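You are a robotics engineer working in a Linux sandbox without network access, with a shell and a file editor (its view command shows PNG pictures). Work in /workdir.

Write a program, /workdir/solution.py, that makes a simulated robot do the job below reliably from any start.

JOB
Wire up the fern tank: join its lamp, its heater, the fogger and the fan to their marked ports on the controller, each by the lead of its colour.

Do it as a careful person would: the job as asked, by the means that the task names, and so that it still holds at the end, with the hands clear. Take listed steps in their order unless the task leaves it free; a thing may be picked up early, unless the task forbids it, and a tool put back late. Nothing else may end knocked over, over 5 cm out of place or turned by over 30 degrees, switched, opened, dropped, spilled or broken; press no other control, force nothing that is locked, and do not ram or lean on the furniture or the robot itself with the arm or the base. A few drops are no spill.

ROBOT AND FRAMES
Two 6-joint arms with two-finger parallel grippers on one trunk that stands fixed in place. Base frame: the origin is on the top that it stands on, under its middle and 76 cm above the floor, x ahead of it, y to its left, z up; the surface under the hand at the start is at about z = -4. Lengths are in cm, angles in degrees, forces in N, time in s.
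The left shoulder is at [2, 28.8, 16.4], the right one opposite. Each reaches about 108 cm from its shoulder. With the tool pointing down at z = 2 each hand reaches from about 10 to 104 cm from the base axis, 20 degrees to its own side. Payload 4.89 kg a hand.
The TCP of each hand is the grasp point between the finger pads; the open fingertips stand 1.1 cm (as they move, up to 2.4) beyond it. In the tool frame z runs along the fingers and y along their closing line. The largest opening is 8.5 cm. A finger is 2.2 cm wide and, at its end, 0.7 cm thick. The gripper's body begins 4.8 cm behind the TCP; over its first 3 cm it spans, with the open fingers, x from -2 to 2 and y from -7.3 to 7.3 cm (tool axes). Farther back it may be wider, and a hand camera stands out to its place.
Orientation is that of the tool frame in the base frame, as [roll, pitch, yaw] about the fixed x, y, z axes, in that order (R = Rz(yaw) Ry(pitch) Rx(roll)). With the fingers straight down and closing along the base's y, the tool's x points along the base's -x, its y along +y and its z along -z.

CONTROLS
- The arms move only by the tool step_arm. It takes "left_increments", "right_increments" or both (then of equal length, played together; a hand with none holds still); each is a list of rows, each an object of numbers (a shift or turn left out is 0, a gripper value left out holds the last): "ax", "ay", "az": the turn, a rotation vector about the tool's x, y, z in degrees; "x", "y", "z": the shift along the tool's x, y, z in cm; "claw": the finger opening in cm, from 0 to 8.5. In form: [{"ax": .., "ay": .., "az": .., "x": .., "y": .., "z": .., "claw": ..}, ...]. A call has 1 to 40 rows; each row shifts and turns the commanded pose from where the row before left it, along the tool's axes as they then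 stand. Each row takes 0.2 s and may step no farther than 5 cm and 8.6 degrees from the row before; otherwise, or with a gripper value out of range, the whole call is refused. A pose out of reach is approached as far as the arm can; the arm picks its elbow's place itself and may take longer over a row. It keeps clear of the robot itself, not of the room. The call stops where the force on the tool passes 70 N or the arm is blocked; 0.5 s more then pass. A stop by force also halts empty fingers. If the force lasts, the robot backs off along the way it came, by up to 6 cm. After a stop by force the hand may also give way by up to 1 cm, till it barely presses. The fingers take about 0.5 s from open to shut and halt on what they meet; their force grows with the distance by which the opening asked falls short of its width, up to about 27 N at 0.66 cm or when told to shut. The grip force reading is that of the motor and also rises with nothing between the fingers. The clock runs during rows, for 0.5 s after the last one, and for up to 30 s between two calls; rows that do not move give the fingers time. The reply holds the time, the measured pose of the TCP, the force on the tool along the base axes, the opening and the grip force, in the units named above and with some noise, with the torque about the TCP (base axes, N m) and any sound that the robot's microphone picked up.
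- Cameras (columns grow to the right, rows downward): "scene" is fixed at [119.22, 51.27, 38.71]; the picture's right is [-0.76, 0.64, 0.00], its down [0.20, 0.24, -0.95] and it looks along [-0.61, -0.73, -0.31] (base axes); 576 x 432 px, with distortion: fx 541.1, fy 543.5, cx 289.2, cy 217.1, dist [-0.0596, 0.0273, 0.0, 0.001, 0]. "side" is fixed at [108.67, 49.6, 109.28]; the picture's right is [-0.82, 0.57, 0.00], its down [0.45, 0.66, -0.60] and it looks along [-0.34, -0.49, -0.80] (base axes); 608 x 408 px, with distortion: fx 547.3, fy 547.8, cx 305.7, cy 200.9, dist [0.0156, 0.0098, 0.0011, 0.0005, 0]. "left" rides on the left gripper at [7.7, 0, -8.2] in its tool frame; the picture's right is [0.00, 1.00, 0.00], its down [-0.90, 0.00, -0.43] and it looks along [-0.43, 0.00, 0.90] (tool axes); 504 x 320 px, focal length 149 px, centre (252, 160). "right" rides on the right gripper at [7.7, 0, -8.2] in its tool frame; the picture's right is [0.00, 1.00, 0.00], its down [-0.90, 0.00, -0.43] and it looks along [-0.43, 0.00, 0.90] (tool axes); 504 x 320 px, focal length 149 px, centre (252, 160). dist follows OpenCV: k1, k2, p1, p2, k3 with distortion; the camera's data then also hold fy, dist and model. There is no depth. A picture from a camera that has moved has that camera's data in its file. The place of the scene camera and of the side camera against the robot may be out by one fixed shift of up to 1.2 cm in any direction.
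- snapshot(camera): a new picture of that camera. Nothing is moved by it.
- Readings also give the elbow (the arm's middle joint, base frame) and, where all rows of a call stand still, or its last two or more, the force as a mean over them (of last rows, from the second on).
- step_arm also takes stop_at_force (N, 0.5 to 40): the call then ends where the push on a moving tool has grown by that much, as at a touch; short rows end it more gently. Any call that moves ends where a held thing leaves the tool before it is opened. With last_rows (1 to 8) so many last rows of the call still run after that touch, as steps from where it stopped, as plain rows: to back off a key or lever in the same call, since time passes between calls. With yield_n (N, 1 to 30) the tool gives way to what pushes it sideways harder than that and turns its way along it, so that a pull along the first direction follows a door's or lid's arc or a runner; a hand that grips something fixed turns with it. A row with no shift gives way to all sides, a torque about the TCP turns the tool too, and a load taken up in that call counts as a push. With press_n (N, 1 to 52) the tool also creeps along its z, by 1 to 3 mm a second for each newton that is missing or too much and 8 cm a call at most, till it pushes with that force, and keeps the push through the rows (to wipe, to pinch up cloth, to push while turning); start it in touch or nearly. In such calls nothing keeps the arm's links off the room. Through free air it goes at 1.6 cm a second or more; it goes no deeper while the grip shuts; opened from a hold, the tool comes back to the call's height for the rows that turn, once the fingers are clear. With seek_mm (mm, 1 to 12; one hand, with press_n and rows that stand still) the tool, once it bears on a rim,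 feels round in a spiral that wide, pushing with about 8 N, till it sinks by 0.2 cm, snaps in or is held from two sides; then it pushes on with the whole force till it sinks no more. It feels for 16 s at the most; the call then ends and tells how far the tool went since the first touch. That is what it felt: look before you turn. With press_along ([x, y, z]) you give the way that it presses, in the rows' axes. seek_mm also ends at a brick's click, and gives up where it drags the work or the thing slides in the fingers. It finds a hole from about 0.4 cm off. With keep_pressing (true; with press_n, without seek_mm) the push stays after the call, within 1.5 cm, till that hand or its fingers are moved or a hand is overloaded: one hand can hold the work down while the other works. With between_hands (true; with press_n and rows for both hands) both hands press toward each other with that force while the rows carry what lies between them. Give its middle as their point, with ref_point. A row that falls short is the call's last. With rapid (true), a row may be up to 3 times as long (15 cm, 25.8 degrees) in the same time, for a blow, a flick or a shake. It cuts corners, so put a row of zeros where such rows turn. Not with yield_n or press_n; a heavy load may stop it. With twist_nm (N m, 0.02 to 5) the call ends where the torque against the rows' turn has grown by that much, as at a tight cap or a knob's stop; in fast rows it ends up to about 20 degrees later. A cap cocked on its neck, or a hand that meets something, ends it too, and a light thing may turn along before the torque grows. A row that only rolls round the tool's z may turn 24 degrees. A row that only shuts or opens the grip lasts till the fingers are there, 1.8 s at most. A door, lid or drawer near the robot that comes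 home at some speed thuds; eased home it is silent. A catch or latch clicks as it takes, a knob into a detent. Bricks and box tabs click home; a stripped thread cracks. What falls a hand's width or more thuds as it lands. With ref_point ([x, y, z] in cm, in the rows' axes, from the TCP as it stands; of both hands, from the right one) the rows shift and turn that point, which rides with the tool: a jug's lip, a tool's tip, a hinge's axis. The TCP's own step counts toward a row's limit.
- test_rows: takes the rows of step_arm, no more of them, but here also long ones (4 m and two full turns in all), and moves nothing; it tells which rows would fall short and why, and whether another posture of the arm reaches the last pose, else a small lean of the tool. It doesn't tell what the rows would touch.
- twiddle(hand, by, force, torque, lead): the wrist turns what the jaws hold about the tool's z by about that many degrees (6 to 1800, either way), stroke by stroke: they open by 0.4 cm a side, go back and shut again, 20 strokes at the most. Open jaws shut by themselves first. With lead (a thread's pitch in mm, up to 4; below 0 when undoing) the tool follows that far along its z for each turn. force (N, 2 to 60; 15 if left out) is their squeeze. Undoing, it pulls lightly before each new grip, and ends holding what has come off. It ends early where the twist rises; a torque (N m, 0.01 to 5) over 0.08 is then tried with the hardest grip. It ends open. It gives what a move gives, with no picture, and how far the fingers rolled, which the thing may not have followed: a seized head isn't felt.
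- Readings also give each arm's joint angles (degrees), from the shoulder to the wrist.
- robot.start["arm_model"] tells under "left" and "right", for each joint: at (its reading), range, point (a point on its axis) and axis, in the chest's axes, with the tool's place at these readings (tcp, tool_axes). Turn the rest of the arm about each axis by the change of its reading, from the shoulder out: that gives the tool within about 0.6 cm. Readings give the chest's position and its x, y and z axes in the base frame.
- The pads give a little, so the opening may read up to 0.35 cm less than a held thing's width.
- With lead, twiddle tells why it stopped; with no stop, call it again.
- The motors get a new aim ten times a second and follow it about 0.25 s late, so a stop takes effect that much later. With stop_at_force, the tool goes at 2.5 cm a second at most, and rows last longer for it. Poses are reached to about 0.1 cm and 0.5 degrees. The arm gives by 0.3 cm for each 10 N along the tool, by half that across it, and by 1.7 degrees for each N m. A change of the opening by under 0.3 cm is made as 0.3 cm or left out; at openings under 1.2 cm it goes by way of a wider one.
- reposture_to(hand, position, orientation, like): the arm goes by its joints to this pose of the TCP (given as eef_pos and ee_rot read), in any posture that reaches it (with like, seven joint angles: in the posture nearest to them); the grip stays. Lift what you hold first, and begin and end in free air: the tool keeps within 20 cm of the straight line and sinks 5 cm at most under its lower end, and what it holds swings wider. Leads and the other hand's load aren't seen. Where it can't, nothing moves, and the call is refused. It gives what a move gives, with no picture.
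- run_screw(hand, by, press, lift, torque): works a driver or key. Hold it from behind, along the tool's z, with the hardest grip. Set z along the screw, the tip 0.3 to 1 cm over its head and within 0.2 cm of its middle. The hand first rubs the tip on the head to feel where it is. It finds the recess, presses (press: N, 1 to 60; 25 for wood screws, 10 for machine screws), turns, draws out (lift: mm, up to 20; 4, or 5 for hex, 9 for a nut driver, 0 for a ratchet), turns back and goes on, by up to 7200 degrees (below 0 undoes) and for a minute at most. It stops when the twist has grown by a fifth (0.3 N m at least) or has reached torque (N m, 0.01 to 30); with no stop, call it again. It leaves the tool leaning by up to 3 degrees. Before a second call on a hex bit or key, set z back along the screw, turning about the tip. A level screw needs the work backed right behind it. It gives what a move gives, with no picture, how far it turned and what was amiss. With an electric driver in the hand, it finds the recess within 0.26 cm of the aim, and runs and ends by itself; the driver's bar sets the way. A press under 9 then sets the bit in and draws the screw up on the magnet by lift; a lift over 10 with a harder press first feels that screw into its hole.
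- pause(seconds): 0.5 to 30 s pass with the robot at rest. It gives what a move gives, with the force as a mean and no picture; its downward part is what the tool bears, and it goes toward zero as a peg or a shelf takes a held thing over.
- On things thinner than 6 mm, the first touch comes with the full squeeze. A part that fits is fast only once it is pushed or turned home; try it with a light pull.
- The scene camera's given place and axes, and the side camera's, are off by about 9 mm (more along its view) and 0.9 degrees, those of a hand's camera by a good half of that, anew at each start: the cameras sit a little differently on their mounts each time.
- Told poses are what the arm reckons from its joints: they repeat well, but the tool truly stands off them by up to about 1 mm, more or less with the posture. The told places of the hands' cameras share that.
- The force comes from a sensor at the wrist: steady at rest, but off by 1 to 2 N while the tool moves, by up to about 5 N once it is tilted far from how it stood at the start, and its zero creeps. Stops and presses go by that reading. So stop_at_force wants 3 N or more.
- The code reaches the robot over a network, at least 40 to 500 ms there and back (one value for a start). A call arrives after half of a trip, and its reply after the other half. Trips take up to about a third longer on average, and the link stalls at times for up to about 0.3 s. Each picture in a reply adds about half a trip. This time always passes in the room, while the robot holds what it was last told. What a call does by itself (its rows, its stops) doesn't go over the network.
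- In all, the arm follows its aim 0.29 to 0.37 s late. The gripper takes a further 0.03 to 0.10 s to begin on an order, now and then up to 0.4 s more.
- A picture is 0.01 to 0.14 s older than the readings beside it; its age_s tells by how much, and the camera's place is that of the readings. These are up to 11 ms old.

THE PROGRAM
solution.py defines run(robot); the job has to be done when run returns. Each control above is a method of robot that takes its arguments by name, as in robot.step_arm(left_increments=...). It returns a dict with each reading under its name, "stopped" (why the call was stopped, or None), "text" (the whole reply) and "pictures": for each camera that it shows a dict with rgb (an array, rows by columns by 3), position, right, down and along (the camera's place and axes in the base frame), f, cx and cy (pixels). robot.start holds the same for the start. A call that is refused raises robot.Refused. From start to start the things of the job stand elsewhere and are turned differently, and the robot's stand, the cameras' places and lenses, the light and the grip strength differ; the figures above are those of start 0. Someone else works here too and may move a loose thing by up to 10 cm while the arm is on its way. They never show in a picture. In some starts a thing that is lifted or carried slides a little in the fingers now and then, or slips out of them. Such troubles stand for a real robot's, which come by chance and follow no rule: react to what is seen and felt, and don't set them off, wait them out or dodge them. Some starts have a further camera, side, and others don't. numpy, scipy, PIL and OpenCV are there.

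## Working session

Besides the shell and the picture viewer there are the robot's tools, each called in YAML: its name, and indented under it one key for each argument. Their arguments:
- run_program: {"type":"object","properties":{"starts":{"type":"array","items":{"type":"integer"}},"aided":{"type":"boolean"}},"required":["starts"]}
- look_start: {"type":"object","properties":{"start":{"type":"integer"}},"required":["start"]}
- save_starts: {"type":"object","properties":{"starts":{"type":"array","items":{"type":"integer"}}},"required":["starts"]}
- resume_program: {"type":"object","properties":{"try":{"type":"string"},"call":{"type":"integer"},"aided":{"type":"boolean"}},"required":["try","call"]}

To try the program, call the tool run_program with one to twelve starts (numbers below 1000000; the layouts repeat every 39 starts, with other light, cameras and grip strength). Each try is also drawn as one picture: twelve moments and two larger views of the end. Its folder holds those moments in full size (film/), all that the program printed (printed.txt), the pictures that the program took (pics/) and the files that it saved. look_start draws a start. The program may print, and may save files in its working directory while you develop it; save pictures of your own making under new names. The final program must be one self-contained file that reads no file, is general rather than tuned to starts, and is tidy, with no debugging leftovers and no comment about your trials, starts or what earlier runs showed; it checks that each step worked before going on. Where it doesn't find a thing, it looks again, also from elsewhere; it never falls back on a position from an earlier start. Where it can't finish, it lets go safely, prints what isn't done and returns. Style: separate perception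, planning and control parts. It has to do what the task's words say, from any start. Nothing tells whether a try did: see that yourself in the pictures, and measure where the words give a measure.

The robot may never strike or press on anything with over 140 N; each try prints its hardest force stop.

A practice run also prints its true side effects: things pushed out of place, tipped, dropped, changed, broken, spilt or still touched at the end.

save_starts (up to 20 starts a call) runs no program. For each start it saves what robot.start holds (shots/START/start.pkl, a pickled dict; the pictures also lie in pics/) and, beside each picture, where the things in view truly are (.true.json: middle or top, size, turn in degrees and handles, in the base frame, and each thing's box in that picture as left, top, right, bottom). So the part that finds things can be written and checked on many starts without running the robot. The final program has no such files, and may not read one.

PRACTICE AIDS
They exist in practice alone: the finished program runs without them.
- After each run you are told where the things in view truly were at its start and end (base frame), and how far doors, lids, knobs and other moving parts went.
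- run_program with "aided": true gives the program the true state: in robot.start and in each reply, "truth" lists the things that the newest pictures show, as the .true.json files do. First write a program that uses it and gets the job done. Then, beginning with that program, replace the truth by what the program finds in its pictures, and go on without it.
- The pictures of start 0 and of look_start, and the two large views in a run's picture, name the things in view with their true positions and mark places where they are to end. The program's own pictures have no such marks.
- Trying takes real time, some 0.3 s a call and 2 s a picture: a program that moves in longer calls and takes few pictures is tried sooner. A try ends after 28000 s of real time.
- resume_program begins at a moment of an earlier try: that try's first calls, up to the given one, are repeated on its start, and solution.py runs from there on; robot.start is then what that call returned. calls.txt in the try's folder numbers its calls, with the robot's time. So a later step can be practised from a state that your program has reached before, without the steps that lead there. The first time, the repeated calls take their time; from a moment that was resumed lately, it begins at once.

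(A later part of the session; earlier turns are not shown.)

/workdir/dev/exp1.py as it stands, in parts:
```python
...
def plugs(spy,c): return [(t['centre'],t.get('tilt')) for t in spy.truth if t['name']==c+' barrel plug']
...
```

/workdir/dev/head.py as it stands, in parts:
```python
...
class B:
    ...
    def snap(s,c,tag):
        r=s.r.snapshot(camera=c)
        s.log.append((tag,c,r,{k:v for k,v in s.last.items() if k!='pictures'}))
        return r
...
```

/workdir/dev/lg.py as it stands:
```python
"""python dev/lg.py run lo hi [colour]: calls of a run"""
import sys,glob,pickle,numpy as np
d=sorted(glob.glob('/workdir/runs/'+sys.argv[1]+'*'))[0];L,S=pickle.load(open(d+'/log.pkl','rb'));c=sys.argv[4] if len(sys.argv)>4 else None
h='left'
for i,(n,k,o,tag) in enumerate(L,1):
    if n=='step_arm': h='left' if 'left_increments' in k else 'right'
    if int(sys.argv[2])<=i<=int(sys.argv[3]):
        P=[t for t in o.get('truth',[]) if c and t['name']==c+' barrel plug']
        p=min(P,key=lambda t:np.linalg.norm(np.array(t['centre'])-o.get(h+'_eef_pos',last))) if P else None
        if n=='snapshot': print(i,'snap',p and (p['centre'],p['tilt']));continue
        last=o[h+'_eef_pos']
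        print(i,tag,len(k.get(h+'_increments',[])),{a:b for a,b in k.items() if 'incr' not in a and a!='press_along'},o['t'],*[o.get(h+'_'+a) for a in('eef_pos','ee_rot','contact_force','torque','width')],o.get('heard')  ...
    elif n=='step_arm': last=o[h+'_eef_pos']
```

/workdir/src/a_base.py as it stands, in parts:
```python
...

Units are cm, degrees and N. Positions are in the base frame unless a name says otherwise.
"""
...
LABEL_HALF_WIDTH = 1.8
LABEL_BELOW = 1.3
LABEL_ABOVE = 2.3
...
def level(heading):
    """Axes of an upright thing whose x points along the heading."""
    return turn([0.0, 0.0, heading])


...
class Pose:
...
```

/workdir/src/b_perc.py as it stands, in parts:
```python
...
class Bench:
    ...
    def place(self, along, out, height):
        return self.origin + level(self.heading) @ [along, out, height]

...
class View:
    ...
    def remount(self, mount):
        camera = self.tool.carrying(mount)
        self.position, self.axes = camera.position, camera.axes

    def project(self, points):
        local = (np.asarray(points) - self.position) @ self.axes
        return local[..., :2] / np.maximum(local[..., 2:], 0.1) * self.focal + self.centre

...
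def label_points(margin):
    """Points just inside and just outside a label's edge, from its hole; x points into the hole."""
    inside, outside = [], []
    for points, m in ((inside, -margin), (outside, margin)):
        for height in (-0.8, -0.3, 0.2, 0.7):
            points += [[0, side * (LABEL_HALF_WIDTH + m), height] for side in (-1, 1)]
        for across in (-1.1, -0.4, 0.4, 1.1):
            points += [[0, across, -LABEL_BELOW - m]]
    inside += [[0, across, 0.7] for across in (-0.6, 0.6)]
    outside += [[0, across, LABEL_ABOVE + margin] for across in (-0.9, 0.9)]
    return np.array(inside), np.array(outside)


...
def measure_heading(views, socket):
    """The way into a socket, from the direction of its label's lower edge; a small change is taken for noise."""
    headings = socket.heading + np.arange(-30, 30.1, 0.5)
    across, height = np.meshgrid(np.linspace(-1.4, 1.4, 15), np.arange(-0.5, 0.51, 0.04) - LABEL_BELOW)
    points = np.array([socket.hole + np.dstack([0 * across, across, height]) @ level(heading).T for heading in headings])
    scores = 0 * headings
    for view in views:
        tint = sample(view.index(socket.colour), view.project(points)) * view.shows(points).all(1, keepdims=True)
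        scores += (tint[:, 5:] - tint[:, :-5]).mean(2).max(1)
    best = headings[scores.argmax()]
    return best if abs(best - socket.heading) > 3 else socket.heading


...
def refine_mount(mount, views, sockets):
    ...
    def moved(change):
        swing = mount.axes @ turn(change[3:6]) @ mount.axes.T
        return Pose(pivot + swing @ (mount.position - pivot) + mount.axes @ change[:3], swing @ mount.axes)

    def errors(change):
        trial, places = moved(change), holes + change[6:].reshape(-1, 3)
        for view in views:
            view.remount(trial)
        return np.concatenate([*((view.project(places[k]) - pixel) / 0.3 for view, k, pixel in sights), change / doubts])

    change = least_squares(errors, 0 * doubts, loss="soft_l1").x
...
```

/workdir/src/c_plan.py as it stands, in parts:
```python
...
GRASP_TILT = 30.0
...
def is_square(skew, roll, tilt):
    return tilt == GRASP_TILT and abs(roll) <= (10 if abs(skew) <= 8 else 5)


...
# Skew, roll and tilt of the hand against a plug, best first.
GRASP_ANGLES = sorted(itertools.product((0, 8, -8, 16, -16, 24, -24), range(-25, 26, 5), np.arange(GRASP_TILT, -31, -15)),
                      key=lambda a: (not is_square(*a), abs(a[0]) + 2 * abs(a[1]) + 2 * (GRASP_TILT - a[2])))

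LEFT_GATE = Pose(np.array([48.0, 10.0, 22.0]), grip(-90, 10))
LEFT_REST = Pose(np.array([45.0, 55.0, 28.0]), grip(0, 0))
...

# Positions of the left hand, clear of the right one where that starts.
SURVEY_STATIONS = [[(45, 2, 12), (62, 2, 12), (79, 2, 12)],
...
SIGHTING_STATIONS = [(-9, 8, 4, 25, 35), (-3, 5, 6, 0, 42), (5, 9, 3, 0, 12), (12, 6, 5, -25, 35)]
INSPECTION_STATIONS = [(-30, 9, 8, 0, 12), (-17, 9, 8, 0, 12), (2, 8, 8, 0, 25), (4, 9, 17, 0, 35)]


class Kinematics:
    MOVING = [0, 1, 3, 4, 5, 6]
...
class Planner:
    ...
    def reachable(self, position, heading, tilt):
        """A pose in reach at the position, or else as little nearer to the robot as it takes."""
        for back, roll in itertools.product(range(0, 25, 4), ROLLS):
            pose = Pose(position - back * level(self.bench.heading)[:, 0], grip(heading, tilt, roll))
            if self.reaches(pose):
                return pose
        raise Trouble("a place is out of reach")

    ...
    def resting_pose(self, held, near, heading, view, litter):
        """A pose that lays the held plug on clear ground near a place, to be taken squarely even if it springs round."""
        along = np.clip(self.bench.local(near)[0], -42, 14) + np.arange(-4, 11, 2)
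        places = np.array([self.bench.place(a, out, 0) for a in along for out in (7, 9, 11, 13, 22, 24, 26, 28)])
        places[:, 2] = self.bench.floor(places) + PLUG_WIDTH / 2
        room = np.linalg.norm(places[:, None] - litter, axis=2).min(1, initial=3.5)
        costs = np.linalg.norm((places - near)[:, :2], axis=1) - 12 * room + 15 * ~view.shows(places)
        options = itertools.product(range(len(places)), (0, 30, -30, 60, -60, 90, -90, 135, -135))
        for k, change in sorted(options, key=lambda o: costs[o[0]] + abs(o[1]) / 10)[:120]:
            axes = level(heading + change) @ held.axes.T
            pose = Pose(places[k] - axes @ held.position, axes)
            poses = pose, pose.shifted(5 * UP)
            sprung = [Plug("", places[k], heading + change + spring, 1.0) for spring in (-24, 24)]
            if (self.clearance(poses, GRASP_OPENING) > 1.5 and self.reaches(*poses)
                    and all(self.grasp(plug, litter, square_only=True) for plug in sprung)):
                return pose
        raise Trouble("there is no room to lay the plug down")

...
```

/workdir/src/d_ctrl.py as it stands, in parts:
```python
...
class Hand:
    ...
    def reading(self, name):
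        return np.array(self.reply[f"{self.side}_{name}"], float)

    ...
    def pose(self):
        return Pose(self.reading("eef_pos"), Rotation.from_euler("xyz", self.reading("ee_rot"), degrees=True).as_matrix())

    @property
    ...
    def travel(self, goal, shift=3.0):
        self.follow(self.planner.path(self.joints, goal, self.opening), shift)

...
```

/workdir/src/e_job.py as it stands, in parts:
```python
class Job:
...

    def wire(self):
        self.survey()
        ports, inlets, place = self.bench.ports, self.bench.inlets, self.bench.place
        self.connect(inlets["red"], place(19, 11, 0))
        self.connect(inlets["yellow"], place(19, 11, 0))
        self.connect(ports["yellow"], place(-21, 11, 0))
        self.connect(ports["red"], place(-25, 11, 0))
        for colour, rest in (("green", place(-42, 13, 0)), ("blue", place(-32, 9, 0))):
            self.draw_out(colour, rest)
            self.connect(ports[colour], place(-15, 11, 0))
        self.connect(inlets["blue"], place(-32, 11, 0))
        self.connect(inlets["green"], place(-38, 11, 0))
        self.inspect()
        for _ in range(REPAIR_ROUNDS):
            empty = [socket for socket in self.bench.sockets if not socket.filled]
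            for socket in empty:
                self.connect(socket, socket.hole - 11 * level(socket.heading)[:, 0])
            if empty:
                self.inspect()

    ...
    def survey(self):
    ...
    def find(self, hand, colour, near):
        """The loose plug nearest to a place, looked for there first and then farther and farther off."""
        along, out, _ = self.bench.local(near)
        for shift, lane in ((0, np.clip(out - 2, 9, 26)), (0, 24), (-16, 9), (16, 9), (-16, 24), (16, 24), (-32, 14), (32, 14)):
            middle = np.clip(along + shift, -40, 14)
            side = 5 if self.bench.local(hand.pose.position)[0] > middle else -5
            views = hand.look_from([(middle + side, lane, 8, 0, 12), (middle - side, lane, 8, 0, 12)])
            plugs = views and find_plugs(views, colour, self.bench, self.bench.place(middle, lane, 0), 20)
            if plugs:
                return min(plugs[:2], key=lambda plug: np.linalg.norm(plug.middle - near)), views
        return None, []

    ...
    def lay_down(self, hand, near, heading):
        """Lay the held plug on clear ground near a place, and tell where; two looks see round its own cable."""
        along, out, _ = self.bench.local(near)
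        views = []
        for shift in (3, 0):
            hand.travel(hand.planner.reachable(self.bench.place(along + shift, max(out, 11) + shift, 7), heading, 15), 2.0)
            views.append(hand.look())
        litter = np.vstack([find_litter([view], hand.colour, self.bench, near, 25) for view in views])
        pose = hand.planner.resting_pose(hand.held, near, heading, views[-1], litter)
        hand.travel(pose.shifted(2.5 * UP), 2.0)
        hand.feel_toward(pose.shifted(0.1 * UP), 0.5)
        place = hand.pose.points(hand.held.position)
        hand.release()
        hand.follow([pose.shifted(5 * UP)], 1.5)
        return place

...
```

```bash
cd /workdir; python - <<'EOF'
def sub(f,a,b):
    f='src/'+f;s=open(f).read();assert s.count(a)==1,(f,a,s.count(a));open(f,'w').write(s.replace(a,b))
sub('a_base.py','''Units are cm,''','''The hand cameras find the coloured labels and the loose plugs. Each plug is pinched by its sides, the
socket's hole is measured with the plug in hand, and the plug is pushed in until it is heard to snap.
A last look over all sockets finds plugs that have come out again.

Units are cm,''')
sub('b_perc.py','''    points = np.array([socket.hole + np.dstack([0 * across, across, height]) @ level(heading).T for heading in headings])
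''','''    edge = np.dstack([0 * across, across, height])
    points = np.array([socket.hole + edge @ level(heading).T for heading in headings])
''')
sub('b_perc.py','''        trial, places = moved(change), holes + change[6:].reshape(-1, 3)
        for view in views:
            view.remount(trial)
        return np.concatenate([*((view.project(places[k]) - pixel) / 0.3 for view, k, pixel in sights), change / doubts])
''','''        places = holes + change[6:].reshape(-1, 3)
        for view in views:
            view.remount(moved(change))
        misses = [(view.project(places[k]) - pixel) / 0.3 for view, k, pixel in sights]
        return np.concatenate([*misses, change / doubts])
''')
sub('b_perc.py','''    inside, outside = [], []
    for points, m in ((inside, -margin), (outside, margin)):
        for height in (-0.8, -0.3, 0.2, 0.7):
            points += [[0, side * (LABEL_HALF_WIDTH + m), height] for side in (-1, 1)]
        for across in (-1.1, -0.4, 0.4, 1.1):
            points += [[0, across, -LABEL_BELOW - m]]
    inside += [[0, across, 0.7] for across in (-0.6, 0.6)]
    outside += [[0, across, LABEL_ABOVE + margin] for across in (-0.9, 0.9)]
''','''    def rim(beyond):
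        sides = [[0, side * (LABEL_HALF_WIDTH + beyond), height]
                 for height in (-0.8, -0.3, 0.2, 0.7) for side in (-1, 1)]
        return sides + [[0, across, -LABEL_BELOW - beyond] for across in (-1.1, -0.4, 0.4, 1.1)]

    inside = rim(-margin) + [[0, across, 0.7] for across in (-0.6, 0.6)]
    outside = rim(margin) + [[0, across, LABEL_ABOVE + margin] for across in (-0.9, 0.9)]
''')
sub('c_plan.py','''GRASP_ANGLES = sorted(itertools.product((0, 8, -8, 16, -16, 24, -24), range(-25, 26, 5), np.arange(GRASP_TILT, -31, -15)),
                      key=lambda a: (not is_square(*a), abs(a[0]) + 2 * abs(a[1]) + 2 * (GRASP_TILT - a[2])))
''','''GRASP_ANGLES = sorted(
    itertools.product((0, 8, -8, 16, -16, 24, -24), range(-25, 26, 5), np.arange(GRASP_TILT, -31, -15)),
    key=lambda a: (not is_square(*a), abs(a[0]) + 2 * abs(a[1]) + 2 * (GRASP_TILT - a[2])))
''')
sub('c_plan.py','''near a place, to be taken squarely even if it springs round."""''','''near a place, to be taken squarely even if it turns."""''')
sub('c_plan.py','''# Positions of the left hand, clear of the right one where that starts.''','''# Rows of positions from which the left hand looks for the bench, clear of the right hand.''')
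sub('c_plan.py','''INSPECTION_STATIONS = [(-30, 9, 8, 0, 12), (-17, 9, 8, 0, 12), (2, 8, 8, 0, 25), (4, 9, 17, 0, 35)]
''','''INSPECTION_STATIONS = [(-30, 9, 8, 0, 12), (-17, 9, 8, 0, 12), (2, 8, 8, 0, 25), (4, 9, 17, 0, 35)]
# Where else to look for a plug: along the bench from where it was expected, and out from the bench.
SEARCH_STEPS = [(0, 24), (-16, 9), (16, 9), (-16, 24), (16, 24), (-32, 14), (32, 14)]
''')
sub('d_ctrl.py','''        return Pose(self.reading("eef_pos"), Rotation.from_euler("xyz", self.reading("ee_rot"), degrees=True).as_matrix())
''','''        axes = Rotation.from_euler("xyz", self.reading("ee_rot"), degrees=True).as_matrix()
        return Pose(self.reading("eef_pos"), axes)
''')
sub('e_job.py','''((0, np.clip(out - 2, 9, 26)), (0, 24), (-16, 9), (16, 9), (-16, 24), (16, 24), (-32, 14), (32, 14)):''','''[(0, np.clip(out - 2, 9, 26)), *SEARCH_STEPS]:''')
sub('e_job.py','''            hand.travel(hand.planner.reachable(self.bench.place(along + shift, max(out, 11) + shift, 7), heading, 15), 2.0)
''','''            station = self.bench.place(along + shift, max(out, 11) + shift, 7)
            hand.travel(hand.planner.reachable(station, heading, 15), 2.0)
''')
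sub('e_job.py','''    def wire(self):
        self.survey()
''','''    def wire(self):
        """The place given with each socket only says where to begin looking for its plug."""
        self.survey()
''')
EOF
cat src/[a-e]_*.py > solution.py; awk 'length>120' solution.py; python -c "import solution"; cp -r src old/src_039; cp solution.py old/solution_039.py; grep -n "^# ---" -A1 solution.py | grep "# [A-Z]"
```

```text
20-# Geometry of the kit and the hand
124-# Perception
597-# Planning
852-# Control
```

run_program:
  starts: [59,22,23,24,25,28]

```text
start 59: the program ran to its end; ended at 551 s after 270 calls; force stops 0; side effects: none; picture: runs/039_start59/film.png
truly, at the start (base frame, cm): blue lead middle [66.0, -16.8, -2.7]; blue barrel plug middle [92.1, -17.5, -2.3], turned -82.0 degrees; blue barrel plug middle [40.0, -16.1, -2.3], turned 75.0 degrees; yellow lead middle [70.2, -13.5, -2.7]; yellow barrel plug middle [96.2, -14.2, -2.3], turned -83.0 degrees; yellow barrel plug middle [44.1, -12.8, -2.3], turned 78.0 degrees; green lead middle [66.2, -10.0, -2.7]; green barrel plug middle [92.3, -10.7, -2.3], turned -86.0 degrees; green barrel plug middle [40.1, -9.3, -2.3], turned 82.0 degrees; red lead middle [70.3, -6.7, -2.7]; red barrel plug middle [96.4, -7.4, -2.3], turned -73.0 degrees; red barrel plug middle [44.2, -6.0, -2.3], turned 80.0 degrees; fogger middle [47.7, -24.8, 6.0], turned -179.0 degrees; airing fan middle [35.3, -25.2, 3.9], turned 178.0 degrees; climate set board middle [68.0, -18.1, -1.2], turned 178.0 degrees; controller middle [75.8, -26.3, 0.5], turned 178.0 degrees
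truly, at the end (base frame, cm): blue lead middle [61.2, -8.6, -1.3]; blue barrel plug middle [78.2, -20.0, 0.4], turned 179.0 degrees; blue barrel plug middle [47.6, -19.0, 0.0], turned -179.0 degrees; yellow lead middle [89.9, -8.0, 3.0]; yellow barrel plug middle [93.0, -20.3, 13.4], turned -4.0 degrees; yellow barrel plug middle [82.7, -20.1, 0.4], turned 165.0 degrees; green lead middle [53.3, -8.6, -1.5]; green barrel plug middle [69.2, -19.7, 0.4], turned -151.0 degrees; green barrel plug middle [35.5, -18.8, 0.0], turned -40.0 degrees; red lead middle [82.1, -7.2, -1.8]; red barrel plug middle [93.0, -20.3, -0.4], turned -3.0 degrees; red barrel plug middle [73.7, -19.8, 0.4], turned 33.0 degrees; fern tank middle [98.3, -26.9, 6.5], turned 178.0 degrees; dial middle [125.0, -41.0, 16.8], turned to 0.0 degrees (shut 0.0, open 355.0); kitchen timer middle [125.0, -41.0, 13.7], turned -180.0 degrees; yellow t-shirt middle [92.9, -46.0, -0.8], its own corners (two of the hem, then the upper outer ends) [[92.5, -38.1, -3.9], [93.3, -45.3, -3.9], [83.1, -50.9, -3.9], [100.6, -40.5, -3.9]], the middle of its top edge [90.7, -54.4, -3.5], 20% lying open
truly, parts that move: dial turns from 0 (shut) to 355 (open) degrees: 0 at the start, 0 to 0 on the way, 0 at the end
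Taking the yellow lead again: the plug needs a better grasp.
All four leads are plugged in at both ends.

start 22: the program ran to its end; ended at 439 s after 266 calls; force stops 0; side effects: none; picture: runs/039_start22/film.png
truly, at the start (base frame, cm): blue lead middle [66.7, -17.4, -2.7]; blue barrel plug middle [92.8, -18.8, -2.3], turned -87.0 degrees; blue barrel plug middle [40.7, -16.0, -2.3], turned 76.0 degrees; yellow lead middle [71.0, -14.1, -2.7]; yellow barrel plug middle [97.0, -15.6, -2.3], turned -88.0 degrees; yellow barrel plug middle [44.9, -12.8, -2.3], turned 77.0 degrees; green lead middle [67.1, -10.5, -2.7]; green barrel plug middle [93.1, -12.0, -2.3], turned -92.0 degrees; green barrel plug middle [41.1, -9.2, -2.3], turned 81.0 degrees; red lead middle [71.3, -7.4, -2.7]; red barrel plug middle [97.3, -8.8, -2.3], turned -87.0 degrees; red barrel plug middle [45.2, -6.0, -2.3], turned 78.0 degrees; fogger middle [48.3, -24.6, 6.0], turned 177.0 degrees; airing fan middle [35.8, -24.9, 3.9], turned 177.0 degrees; climate set board middle [68.7, -18.7, -1.2], turned 177.0 degrees; controller middle [76.2, -27.1, 0.5], turned 177.0 degrees
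truly, at the end (base frame, cm): blue lead middle [64.2, -8.3, -1.5]; blue barrel plug middle [78.8, -20.9, 0.4], turned 177.0 degrees; blue barrel plug middle [48.6, -19.2, 0.0], turned 177.0 degrees; yellow lead middle [90.9, -9.2, 3.1]; yellow barrel plug middle [93.6, -21.6, 13.4], turned -6.0 degrees; yellow barrel plug middle [83.3, -21.1, 0.4], turned 175.0 degrees; green lead middle [53.9, -8.7, -1.8]; green barrel plug middle [69.8, -20.4, 0.4], turned -167.0 degrees; green barrel plug middle [36.1, -18.6, 0.0], turned 69.0 degrees; red lead middle [83.1, -8.2, -1.7]; red barrel plug middle [93.6, -21.6, -0.4], turned -4.0 degrees; red barrel plug middle [74.3, -20.6, 0.4], turned 42.0 degrees; fern tank middle [98.7, -28.3, 6.5], turned 177.0 degrees; dial middle [125.0, -41.0, 16.8], turned to 0.0 degrees (shut 0.0, open 355.0); kitchen timer middle [125.0, -41.0, 13.7], turned -180.0 degrees; yellow t-shirt middle [92.9, -46.0, -0.8], its own corners (two of the hem, then the upper outer ends) [[92.5, -38.1, -3.9], [93.3, -45.3, -3.9], [83.1, -50.9, -3.9], [100.6, -40.5, -3.9]], the middle of its top edge [90.7, -54.4, -3.5], 20% lying open
truly, parts that move: dial turns from 0 (shut) to 355 (open) degrees: 0 at the start, 0 to 0 on the way, 0 at the end
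Taking the yellow lead again: the plug needs a better grasp.
All four leads are plugged in at both ends.

start 23: the program ran to its end; ended at 424 s after 246 calls; force stops 0; side effects: none; picture: runs/039_start23/film.png
truly, at the start (base frame, cm): blue lead middle [67.6, -16.6, -2.7]; blue barrel plug middle [93.7, -17.8, -2.3], turned 75.0 degrees; blue barrel plug middle [41.6, -15.4, -2.3], turned -80.0 degrees; yellow lead middle [71.8, -13.3, -2.7]; yellow barrel plug middle [97.8, -14.6, -2.3], turned 79.0 degrees; yellow barrel plug middle [45.7, -12.2, -2.3], turned -80.0 degrees; green lead middle [67.9, -9.8, -2.7]; green barrel plug middle [94.0, -11.0, -2.3], turned 84.0 degrees; green barrel plug middle [41.9, -8.6, -2.3], turned -82.0 degrees; red lead middle [72.1, -6.6, -2.7]; red barrel plug middle [98.1, -7.8, -2.3], turned 83.0 degrees; red barrel plug middle [46.0, -5.4, -2.3], turned -76.0 degrees; fogger middle [49.4, -24.9, 6.0], turned 176.0 degrees; airing fan middle [36.7, -24.4, 3.9], turned 177.0 degrees; climate set board middle [69.6, -17.9, -1.2], turned 177.0 degrees; controller middle [77.2, -26.3, 0.5], turned 177.0 degrees
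truly, at the end (base frame, cm): blue lead middle [65.3, -7.5, -1.6]; blue barrel plug middle [79.8, -20.0, 0.4], turned 177.0 degrees; blue barrel plug middle [49.8, -18.5, 0.0], turned 176.0 degrees; yellow lead middle [91.5, -8.2, 3.0]; yellow barrel plug middle [94.5, -20.6, 13.4], turned -6.0 degrees; yellow barrel plug middle [84.3, -20.2, 0.4], turned 176.0 degrees; green lead middle [54.7, -8.1, -1.7]; green barrel plug middle [70.8, -19.6, 0.4], turned -97.0 degrees; green barrel plug middle [37.1, -18.0, 0.0], turned 31.0 degrees; red lead middle [84.0, -7.3, -1.8]; red barrel plug middle [94.5, -20.6, -0.4], turned -4.0 degrees; red barrel plug middle [75.3, -19.8, 0.4], turned 80.0 degrees; fern tank middle [99.7, -27.3, 6.5], turned 177.0 degrees; dial middle [125.0, -41.0, 16.8], turned to 0.0 degrees (shut 0.0, open 355.0); kitchen timer middle [125.0, -41.0, 13.7], turned -180.0 degrees; yellow t-shirt middle [92.9, -46.0, -0.8], its own corners (two of the hem, then the upper outer ends) [[92.5, -38.1, -3.9], [93.3, -45.3, -3.9], [83.1, -50.9, -3.9], [100.6, -40.5, -3.9]], the middle of its top edge [90.7, -54.4, -3.5], 20% lying open
truly, parts that move: dial turns from 0 (shut) to 355 (open) degrees: 0 at the start, 0 to 0 on the way, 0 at the end
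All four leads are plugged in at both ends.

start 24: the program ran to its end; ended at 496 s after 266 calls; force stops 0; side effects: none; picture: runs/039_start24/film.png
truly, at the start (base frame, cm): blue lead middle [66.0, -16.8, -2.7]; blue barrel plug middle [92.1, -17.1, -2.3], turned -76.0 degrees; blue barrel plug middle [39.9, -16.4, -2.3], turned 65.0 degrees; yellow lead middle [70.1, -13.4, -2.7]; yellow barrel plug middle [96.1, -13.8, -2.3], turned -75.0 degrees; yellow barrel plug middle [44.0, -13.1, -2.3], turned 72.0 degrees; green lead middle [66.1, -9.9, -2.7]; green barrel plug middle [92.1, -10.3, -2.3], turned -80.0 degrees; green barrel plug middle [40.0, -9.6, -2.3], turned 80.0 degrees; red lead middle [70.1, -6.6, -2.7]; red barrel plug middle [96.2, -7.0, -2.3], turned 42.0 degrees; red barrel plug middle [44.0, -6.3, -2.3], turned 76.0 degrees; fogger middle [47.8, -24.8, 6.0], turned 180.0 degrees; airing fan middle [35.4, -25.5, 3.9], turned 179.0 degrees; climate set board middle [68.0, -18.0, -1.2], turned 179.0 degrees; controller middle [75.9, -26.1, 0.5], turned 179.0 degrees
truly, at the end (base frame, cm): blue lead middle [63.0, -7.8, -1.5]; blue barrel plug middle [78.2, -19.7, 0.4], turned 179.0 degrees; blue barrel plug middle [47.9, -19.4, 0.0], turned 179.0 degrees; yellow lead middle [89.7, -7.7, 3.0]; yellow barrel plug middle [92.9, -19.9, 13.4], turned -2.0 degrees; yellow barrel plug middle [82.7, -19.8, 0.4], turned 176.0 degrees; green lead middle [52.9, -8.6, -1.7]; green barrel plug middle [69.2, -19.6, 0.4], turned -104.0 degrees; green barrel plug middle [35.5, -19.2, 0.0], turned -143.0 degrees; red lead middle [82.0, -6.9, -1.8]; red barrel plug middle [92.9, -19.9, -0.4], turned -2.0 degrees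; red barrel plug middle [73.7, -19.7, 0.4], turned 13.0 degrees; fern tank middle [98.4, -26.5, 6.5], turned 179.0 degrees; dial middle [125.0, -41.0, 16.8], turned to 0.0 degrees (shut 0.0, open 355.0); kitchen timer middle [125.0, -41.0, 13.7], turned -180.0 degrees; yellow t-shirt middle [92.9, -46.0, -0.8], its own corners (two of the hem, then the upper outer ends) [[92.5, -38.1, -3.9], [93.3, -45.3, -3.9], [83.1, -50.9, -3.9], [100.6, -40.5, -3.9]], the middle of its top edge [90.7, -54.4, -3.5], 20% lying open
truly, parts that move: kitchen scale tare button slides from 0 (shut) to 2 (open) mm: -0 at the start, -0 to -0 on the way, -0 at the end; dial turns from 0 (shut) to 355 (open) degrees: 0 at the start, 0 to 0 on the way, 0 at the end
Taking the yellow lead again: the plug needs a better grasp.
All four leads are plugged in at both ends.

start 25: the program ran to its end; ended at 413 s after 246 calls; force stops 0; side effects: none; picture: runs/039_start25/film.png
truly, at the start (base frame, cm): blue lead middle [67.9, -16.9, -2.7]; blue barrel plug middle [93.9, -18.6, -2.3], turned 75.0 degrees; blue barrel plug middle [41.9, -15.3, -2.3], turned -82.0 degrees; yellow lead middle [72.1, -13.7, -2.7]; yellow barrel plug middle [98.1, -15.4, -2.3], turned 79.0 degrees; yellow barrel plug middle [46.1, -12.1, -2.3], turned -81.0 degrees; green lead middle [68.3, -10.1, -2.7]; green barrel plug middle [94.3, -11.8, -2.3], turned 83.0 degrees; green barrel plug middle [42.3, -8.5, -2.3], turned -83.0 degrees; red lead middle [72.5, -7.0, -2.7]; red barrel plug middle [98.5, -8.6, -2.3], turned 82.0 degrees; red barrel plug middle [46.5, -5.4, -2.3], turned -77.0 degrees; fogger middle [49.5, -24.9, 6.0], turned 175.0 degrees; airing fan middle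 [36.9, -24.2, 3.9], turned 176.0 degrees; climate set board middle [69.8, -18.2, -1.2], turned 176.0 degrees; controller middle [77.3, -26.7, 0.5], turned 176.0 degrees
truly, at the end (base frame, cm): blue lead middle [63.6, -8.6, -1.3]; blue barrel plug middle [80.0, -20.5, 0.4], turned 176.0 degrees; blue barrel plug middle [49.9, -18.6, 0.0], turned 176.0 degrees; yellow lead middle [91.9, -8.9, 3.1]; yellow barrel plug middle [94.7, -21.4, 13.4], turned -5.0 degrees; yellow barrel plug middle [84.5, -20.7, 0.4], turned 172.0 degrees; green lead middle [55.5, -8.3, -1.5]; green barrel plug middle [71.0, -20.0, 0.4], turned -50.0 degrees; green barrel plug middle [37.3, -17.8, 0.0], turned 177.0 degrees; red lead middle [84.2, -7.9, -1.8]; red barrel plug middle [94.7, -21.4, -0.4], turned -4.0 degrees; red barrel plug middle [75.5, -20.2, 0.4], turned 5.0 degrees; fern tank middle [99.7, -28.2, 6.5], turned 176.0 degrees; dial middle [125.0, -41.0, 16.8], turned to 0.0 degrees (shut 0.0, open 355.0); kitchen timer middle [125.0, -41.0, 13.7], turned -180.0 degrees; yellow t-shirt middle [92.9, -46.0, -0.8], its own corners (two of the hem, then the upper outer ends) [[92.5, -38.1, -3.9], [93.3, -45.3, -3.9], [83.1, -50.9, -3.9], [100.6, -40.5, -3.9]], the middle of its top edge [90.7, -54.4, -3.5], 20% lying open
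truly, parts that move: kitchen scale tare button slides from 0 (shut) to 2 (open) mm: -0 at the start, -0 to -0 on the way, -0 at the end; dial turns from 0 (shut) to 355 (open) degrees: 0 at the start, 0 to 0 on the way, 0 at the end
All four leads are plugged in at both ends.

start 28: the program ran to its end; ended at 635 s after 343 calls; force stops 0; side effects: none; picture: runs/039_start28/film.png
truly, at the start (base frame, cm): blue lead middle [62.3, -16.6, -2.7]; blue barrel plug middle [88.3, -17.9, -2.3], turned 78.0 degrees; blue barrel plug middle [36.2, -15.4, -2.3], turned -81.0 degrees; yellow lead middle [66.5, -13.4, -2.7]; yellow barrel plug middle [92.5, -14.7, -2.3], turned 81.0 degrees; yellow barrel plug middle [40.4, -12.2, -2.3], turned -81.0 degrees; green lead middle [62.6, -9.8, -2.7]; green barrel plug middle [88.7, -11.1, -2.3], turned 85.0 degrees; green barrel plug middle [36.6, -8.6, -2.3], turned -84.0 degrees; red lead middle [66.8, -6.6, -2.7]; red barrel plug middle [92.8, -7.9, -2.3], turned 83.0 degrees; red barrel plug middle [40.7, -5.4, -2.3], turned -78.0 degrees; fogger middle [43.9, -25.0, 6.0], turned 177.0 degrees; airing fan middle [31.4, -24.4, 3.9], turned 177.0 degrees; climate set board middle [64.2, -17.9, -1.2], turned 177.0 degrees; controller middle [71.8, -26.3, 0.5], turned 177.0 degrees
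truly, at the end (base frame, cm): blue lead middle [59.8, -7.6, -1.5]; blue barrel plug middle [74.4, -20.1, 0.4], turned 177.0 degrees; blue barrel plug middle [44.2, -18.6, 0.0], turned 177.0 degrees; yellow lead middle [86.6, -8.5, 2.8]; yellow barrel plug middle [89.1, -20.5, 13.4], turned -4.0 degrees; yellow barrel plug middle [78.9, -20.3, 0.4], turned 28.0 degrees; green lead middle [49.4, -8.1, -1.7]; green barrel plug middle [65.4, -19.6, 0.4], turned -148.0 degrees; green barrel plug middle [31.7, -18.0, 0.0], turned -134.0 degrees; red lead middle [79.9, -7.1, -1.8]; red barrel plug middle [89.1, -20.5, -0.4], turned -9.0 degrees; red barrel plug middle [69.9, -19.8, 0.4], turned 119.0 degrees; fern tank middle [94.3, -27.2, 6.5], turned 177.0 degrees; dial middle [120.0, -41.0, 16.8], turned to 0.0 degrees (shut 0.0, open 355.0); kitchen timer middle [120.0, -41.0, 13.7], turned -180.0 degrees; yellow t-shirt middle [87.9, -46.0, -0.8], its own corners (two of the hem, then the upper outer ends) [[87.5, -38.1, -3.9], [88.3, -45.3, -3.9], [78.1, -50.9, -3.9], [95.6, -40.5, -3.9]], the middle of its top edge [85.7, -54.4, -3.5], 20% lying open
truly, parts that move: kitchen scale tare button slides from 0 (shut) to 2 (open) mm: -0 at the start, -0 to -0 on the way, -0 at the end; dial turns from 0 (shut) to 355 (open) degrees: 0 at the start, 0 to 0 on the way, 0 at the end
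Taking the yellow lead again: the plug does not go into the lamp.
Taking the yellow lead again: the plug needs a better grasp.
Taking the yellow lead again: the plug needs a better grasp.
Taking the yellow lead again: the plug needs a better grasp.
All four leads are plugged in at both ends.
```

```bash
cd /workdir; ls runs/039_start28 runs/039_start28/pics | head -30; sed -n 60,135p runs/039_start28/calls.txt | cut -c1-200
```

```text
runs/039_start28:
calls.txt
film
film.png
pics
printed.txt
solution.py

runs/039_start28/pics:
000_left.json
000_left.png
000_right.json
000_right.png
000_scene.json
000_scene.png
000_side.json
000_side.png
003_left.json
003_left.png
006_left.json
006_left.png
009_left.json
009_left.png
011_left.json
011_left.png
014_left.json
014_left.png
016_left.json
016_left.png
019_left.json
60 113.7 s step_arm
61 117.8 s step_arm
62 119.1 s step_arm
63 121.0 s step_arm
64 123.0 s step_arm
65 123.2 s snapshot
66 125.5 s step_arm
67 125.7 s snapshot
68 130.2 s step_arm
69 131.2 s step_arm
70 131.5 s snapshot
71 133.2 s step_arm
72 133.4 s snapshot
73 135.5 s step_arm
74 137.4 s step_arm
75 138.9 s step_arm
76 141.0 s step_arm
77 143.5 s step_arm
78 148.0 s step_arm
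79 148.2 s snapshot
80 150.4 s step_arm
81 150.6 s snapshot
82 153.3 s step_arm
83 158.0 s step_arm
84 159.7 s step_arm
85 161.1 s step_arm
86 162.4 s step_arm
87 164.7 s step_arm
88 167.0 s step_arm
89 169.8 s step_arm
90 170.1 s snapshot
91 172.1 s step_arm
92 172.3 s snapshot
93 176.0 s step_arm
94 178.3 s step_arm
95 179.6 s step_arm
96 181.7 s step_arm
97 184.8 s step_arm
98 185.1 s snapshot
99 187.3 s step_arm
100 187.5 s snapshot
101 190.8 s step_arm
102 192.1 s step_arm
103 192.3 s snapshot
104 194.7 s step_arm
105 196.6 s step_arm
106 197.9 s step_arm
107 199.8 s step_arm
108 202.2 s step_arm
109 202.4 s snapshot
110 204.4 s step_arm
111 204.7 s snapshot
112 208.2 s step_arm
113 210.5 s step_arm
114 211.8 s step_arm
115 213.9 s step_arm
116 218.3 s step_arm
117 218.5 s snapshot
118 220.7 s step_arm
119 220.9 s snapshot
120 224.2 s step_arm
121 224.4 s snapshot
122 226.8 s step_arm
123 227.0 s snapshot
124 229.3 s step_arm
125 229.6 s snapshot
126 231.9 s step_arm
127 234.0 s step_arm
128 235.3 s step_arm
129 237.2 s step_arm
130 239.4 s step_arm
131 239.7 s snapshot
132 241.7 s step_arm
133 241.9 s snapshot
134 244.6 s step_arm
135 246.9 s step_arm
```

View /workdir/runs/039_start28/film.png

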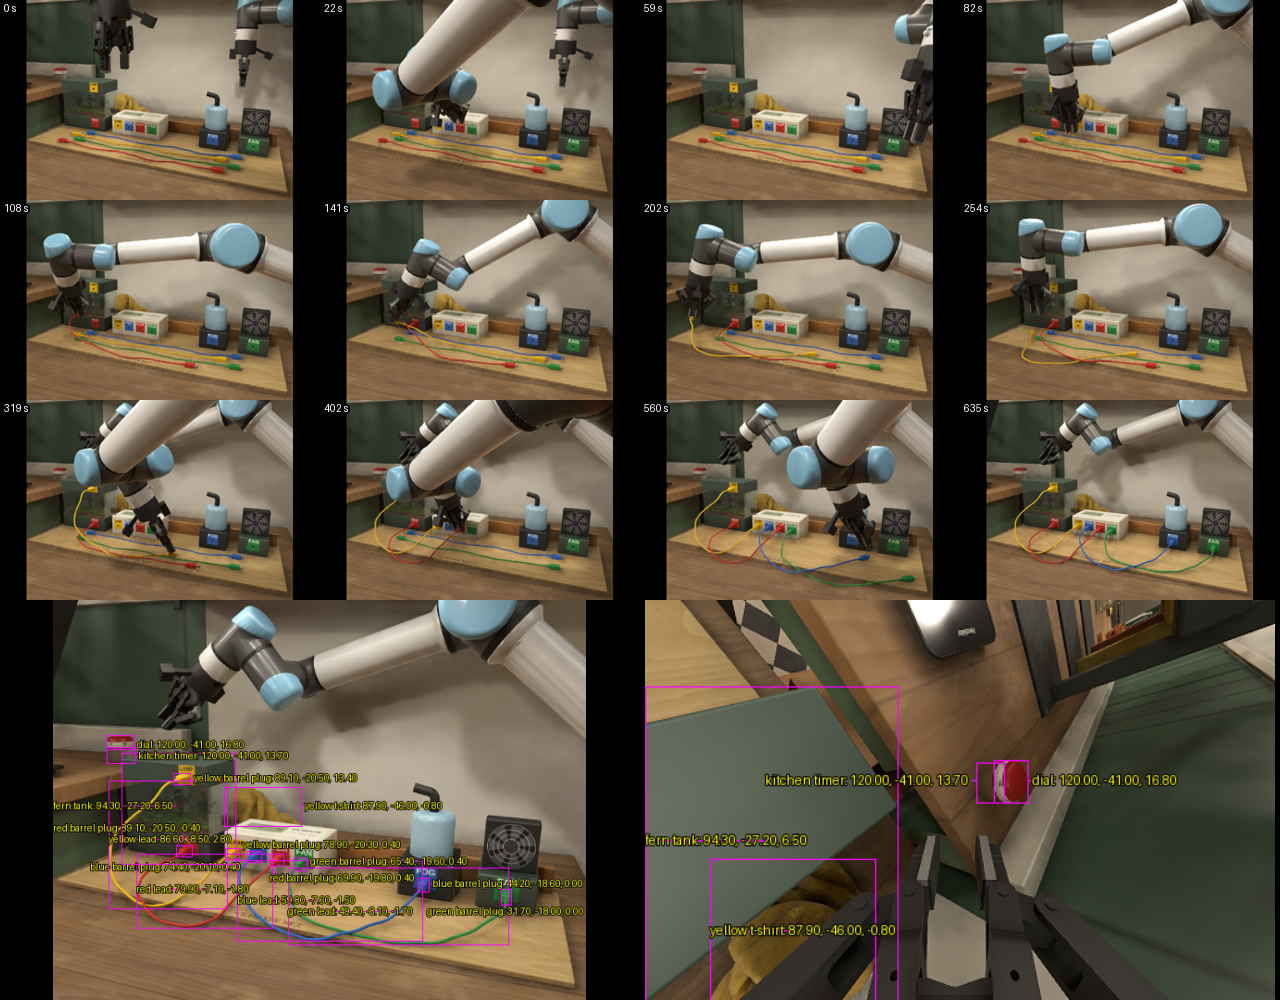

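```bash
cd /workdir; dev/mk
```

```text
(no output)
```

run_program:
  starts: [28]
  aided: true

```text
start 28: the program ran to its end; ended at 835 s after 489 calls; force stops 0; side effects: none; picture: runs/040_start28/film.png
truly, at the start (base frame, cm): blue lead middle [62.3, -16.6, -2.7]; blue barrel plug middle [88.3, -17.9, -2.3], turned 78.0 degrees; blue barrel plug middle [36.2, -15.4, -2.3], turned -81.0 degrees; yellow lead middle [66.5, -13.4, -2.7]; yellow barrel plug middle [92.5, -14.7, -2.3], turned 81.0 degrees; yellow barrel plug middle [40.4, -12.2, -2.3], turned -81.0 degrees; green lead middle [62.6, -9.8, -2.7]; green barrel plug middle [88.7, -11.1, -2.3], turned 85.0 degrees; green barrel plug middle [36.6, -8.6, -2.3], turned -84.0 degrees; red lead middle [66.8, -6.6, -2.7]; red barrel plug middle [92.8, -7.9, -2.3], turned 83.0 degrees; red barrel plug middle [40.7, -5.4, -2.3], turned -78.0 degrees; fogger middle [43.9, -25.0, 6.0], turned 177.0 degrees; airing fan middle [31.4, -24.4, 3.9], turned 177.0 degrees; climate set board middle [64.2, -17.9, -1.2], turned 177.0 degrees; controller middle [71.8, -26.3, 0.5], turned 177.0 degrees
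truly, at the end (base frame, cm): blue lead middle [59.7, -7.7, -1.6]; blue barrel plug middle [74.4, -20.1, 0.4], turned 177.0 degrees; blue barrel plug middle [44.2, -18.7, 0.0], turned 177.0 degrees; yellow lead middle [86.2, -8.6, 2.6]; yellow barrel plug middle [89.1, -20.6, 13.4], turned -8.0 degrees; yellow barrel plug middle [78.9, -20.3, 0.4], turned 170.0 degrees; green lead middle [42.4, -13.4, -0.6]; green barrel plug middle [65.2, -19.6, 0.4], turned -27.0 degrees; green barrel plug middle [21.3, -15.9, 0.0], turned -170.0 degrees; red lead middle [79.9, -7.2, -1.9]; red barrel plug middle [89.1, -20.6, -0.4], turned -8.0 degrees; red barrel plug middle [69.9, -19.9, 0.4], turned 77.0 degrees; fern tank middle [94.3, -27.3, 6.5], turned 177.0 degrees; dial middle [120.0, -41.0, 16.8], turned to 0.0 degrees (shut 0.0, open 355.0); kitchen timer middle [120.0, -41.0, 13.7], turned -180.0 degrees; yellow t-shirt middle [87.9, -46.0, -0.8], its own corners (two of the hem, then the upper outer ends) [[87.5, -38.1, -3.9], [88.3, -45.3, -3.9], [78.1, -50.9, -3.9], [95.6, -40.5, -3.9]], the middle of its top edge [85.7, -54.4, -3.5], 20% lying open
truly, parts that move: dial turns from 0 (shut) to 355 (open) degrees: 0 at the start, 0 to 0 on the way, 0 at the end
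Taking the yellow lead again: the plug does not go into the lamp.
Taking the yellow lead again: the plug needs a better grasp.
 ! #291 insert  row 13  
 MOVED #294 insert airing fan 0.0,2.8,1.1,-356.0
Taking the green lead again: the plug does not go into the fan.
 MOVED #295 lay_down airing fan 3.3,8.2,0.3,356.0
 MOVED #297 lay_down airing fan -1.3,-2.2,0.1,-344.0
 ! #297 lay_down snap  
 MOVED #299 lay_down airing fan -4.2,-2.3,-1.5,7.0
 ! #300 lay_down  row 3 ( 
 MOVED #331 pick airing fan 0.3,-1.8,0.7,7.0
Taking the green lead again: the plug is no longer where it lay.
 MOVED #333 find airing fan -0.4,1.0,-0.7,-1.0
Taking the green lead again: the plug is no longer where it lay.
 MOVED #367 pick airing fan -5.9,-3.0,0.2,8.0
Taking the green lead again: the plug is no longer where it lay.
 MOVED #369 find airing fan 1.5,0.0,-0.2,0.0
No loose green plug is in sight.
No loose green plug is in sight.
No loose green plug is in sight.
Not done: no plug in the fan.
end 835.2 s 489 calls; filled 7
```

```bash
cd /workdir; grep -n "" runs/040_start28/notes.txt | sed -n '5,22p' | cut -c1-120;  python dev/lg.py 040_start28 73 88 yellow | cut -c1-220
```

```text
5:#63 121s in heater ('-1.3,-0.1,-0.0', 89)
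6:#67 126s found yellow 20.3,8.5 2 sc 0.65 ('-0.1,0.0,0.1', 90)
7:SLID #74 pick -1.0,-0.0,0.1,-0.7
8:#74 139s held True -0.1,-0.0,2.6 1.32 -1.0,-0.0,0.1,-0.7
9:#95 181s laid 22.0,7.0,-2.2
10:#99 187s found yellow 21.8,7.2 -65 sc 0.61 ('-0.2,-0.2,0.1', 90)
11:#106 200s held True -0.0,-0.0,2.6 1.36 0.2,-0.0,0.0,-1.7
12:#115 218s in lamp ('-1.4,-0.0,0.1', 88)
13:#123 239s found yellow -17.7,9.9 -149 sc 0.63 ('-0.0,0.0,0.1', 90)
14:#130 252s held False 0.1,0.0,2.8 1.32 -0.0,-0.1,0.1,-0.1
15:#138 265s laid -15.6,7.1,-2.2
16:#142 270s found yellow -15.7,6.9 -151 sc 0.66 ('-0.1,-0.1,0.1', 88)
17:#148 282s held True -0.1,-0.0,2.5 1.28 -0.1,-0.0,0.1,0.6
18:#156 298s in controller's lamp port ('-1.5,0.0,0.1', 88)
19:#160 303s found red -24.5,14.7 -166 sc 0.75 ('-0.0,-0.0,0.1', 90)
20:#167 317s held True -0.1,-0.0,2.4 1.32 -0.1,-0.0,-0.0,0.5
21:#175 334s in controller's heater port ('-1.4,0.1,-0.0', 90)
22:#179 340s found green -36.1,10.5 -178 sc 0.87 ('-0.1,-0.1,0.1', 90)
73 pick 1 {} 137.1 [92.15, -14.58, -0.19] [179.7, 29.7, 175.1] [1.1, 0.8, -0.4] [-0.12, 0.15, -0.06] 1.32    ([92.5, -14.6, -2.3], 90)
74 pick 5 {} 139.0 [92.24, -14.56, 4.19] [-180.0, 30.4, 175.3] [1.4, 0.6, -1.6] [-0.08, 0.12, -0.05] 1.32    ([92.6, -14.6, 2.1], 90)
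75 aim 8 {} 141.5 [92.24, -14.55, 19.49] [-179.8, 30.0, 175.4] [1.2, 0.6, -1.0] [-0.1, 0.13, -0.06] 1.32    ([92.6, -14.6, 17.3], 92)
76 aim 16 {} 145.8 [91.32, -16.21, 20.42] [152.0, 26.9, 72.4] [1.3, 0.0, 0.2] [-0.02, 0.18, -0.11] 1.32    ([92.2, -16.7, 18.4], 94)
77 snap ([92.2, -16.7, 18.4], 94)
78 aim 6 {} 148.2 [84.82, -15.7, 18.27] [168.1, 29.0, 80.0] [1.2, 0.2, 0.6] [-0.01, 0.13, -0.11] 1.32    ([85.2, -16.1, 16.1], 94)
79 snap ([85.2, -16.1, 16.1], 94)
80 insert 8 {} 151.2 [88.9, -17.57, 15.51] [163.1, 28.6, 77.4] [0.9, 0.5, 0.6] [-0.07, 0.13, -0.07] 1.32    ([89.4, -18.0, 13.4], 94)
81 insert 17 {'stop_at_force': 18.0} 155.5 [88.66, -20.16, 15.57] [163.1, 27.6, 77.9] [3.1, 16.5, 1.3] [0.29, 0.07, 0.04] 1.28    ([89.2, -20.5, 13.5], 93)
82 insert 1 {} 158.2 [88.68, -19.89, 15.46] [163.2, 27.1, 78.2] [1.1, 0.1, 0.6] [-0.03, 0.12, -0.1] 1.91    ([89.2, -20.2, 13.3], 93)
83 insert 2 {} 159.6 [88.68, -20.0, 15.44] [163.4, 28.4, 77.9] [1.6, 5.9, -0.9] [0.09, 0.17, -0.01] 1.87    ([89.2, -20.3, 13.3], 93)
84 insert 1 {} 160.9 [88.66, -19.98, 15.48] [163.1, 28.4, 77.9] [3.3, 6.8, 1.0] [0.12, 0.05, 0.02] 1.32    ([89.2, -20.3, 13.3], 92)
85 insert 5 {'stop_at_force': 18.0} 162.8 [88.66, -20.37, 15.72] [163.0, 27.8, 78.1] [3.3, 18.5, 3.8] [0.25, 0.03, 0.08] 1.32    ([89.2, -20.6, 13.6], 92)
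86 insert 1 {} 163.9 [88.67, -20.36, 15.71] [163.0, 28.3, 77.9] [1.1, 9.5, 4.7] [0.06, 0.05, 0.01] 1.32    ([89.2, -20.7, 13.6], 92)
87 insert 8 {} 166.4 [89.12, -15.97, 18.16] [162.8, 28.9, 76.8] [0.8, -0.1, 0.2] [-0.03, 0.1, -0.08] 1.32    ([89.7, -16.3, 16.0], 93)
88 lay_down 9 {} 169.1 [93.14, -9.32, 6.98] [159.7, 14.0, 80.2] [0.9, 0.3, 0.4] [-0.07, 0.16, -0.04] 1.32    ([93.9, -9.1, 4.9], 79)
```

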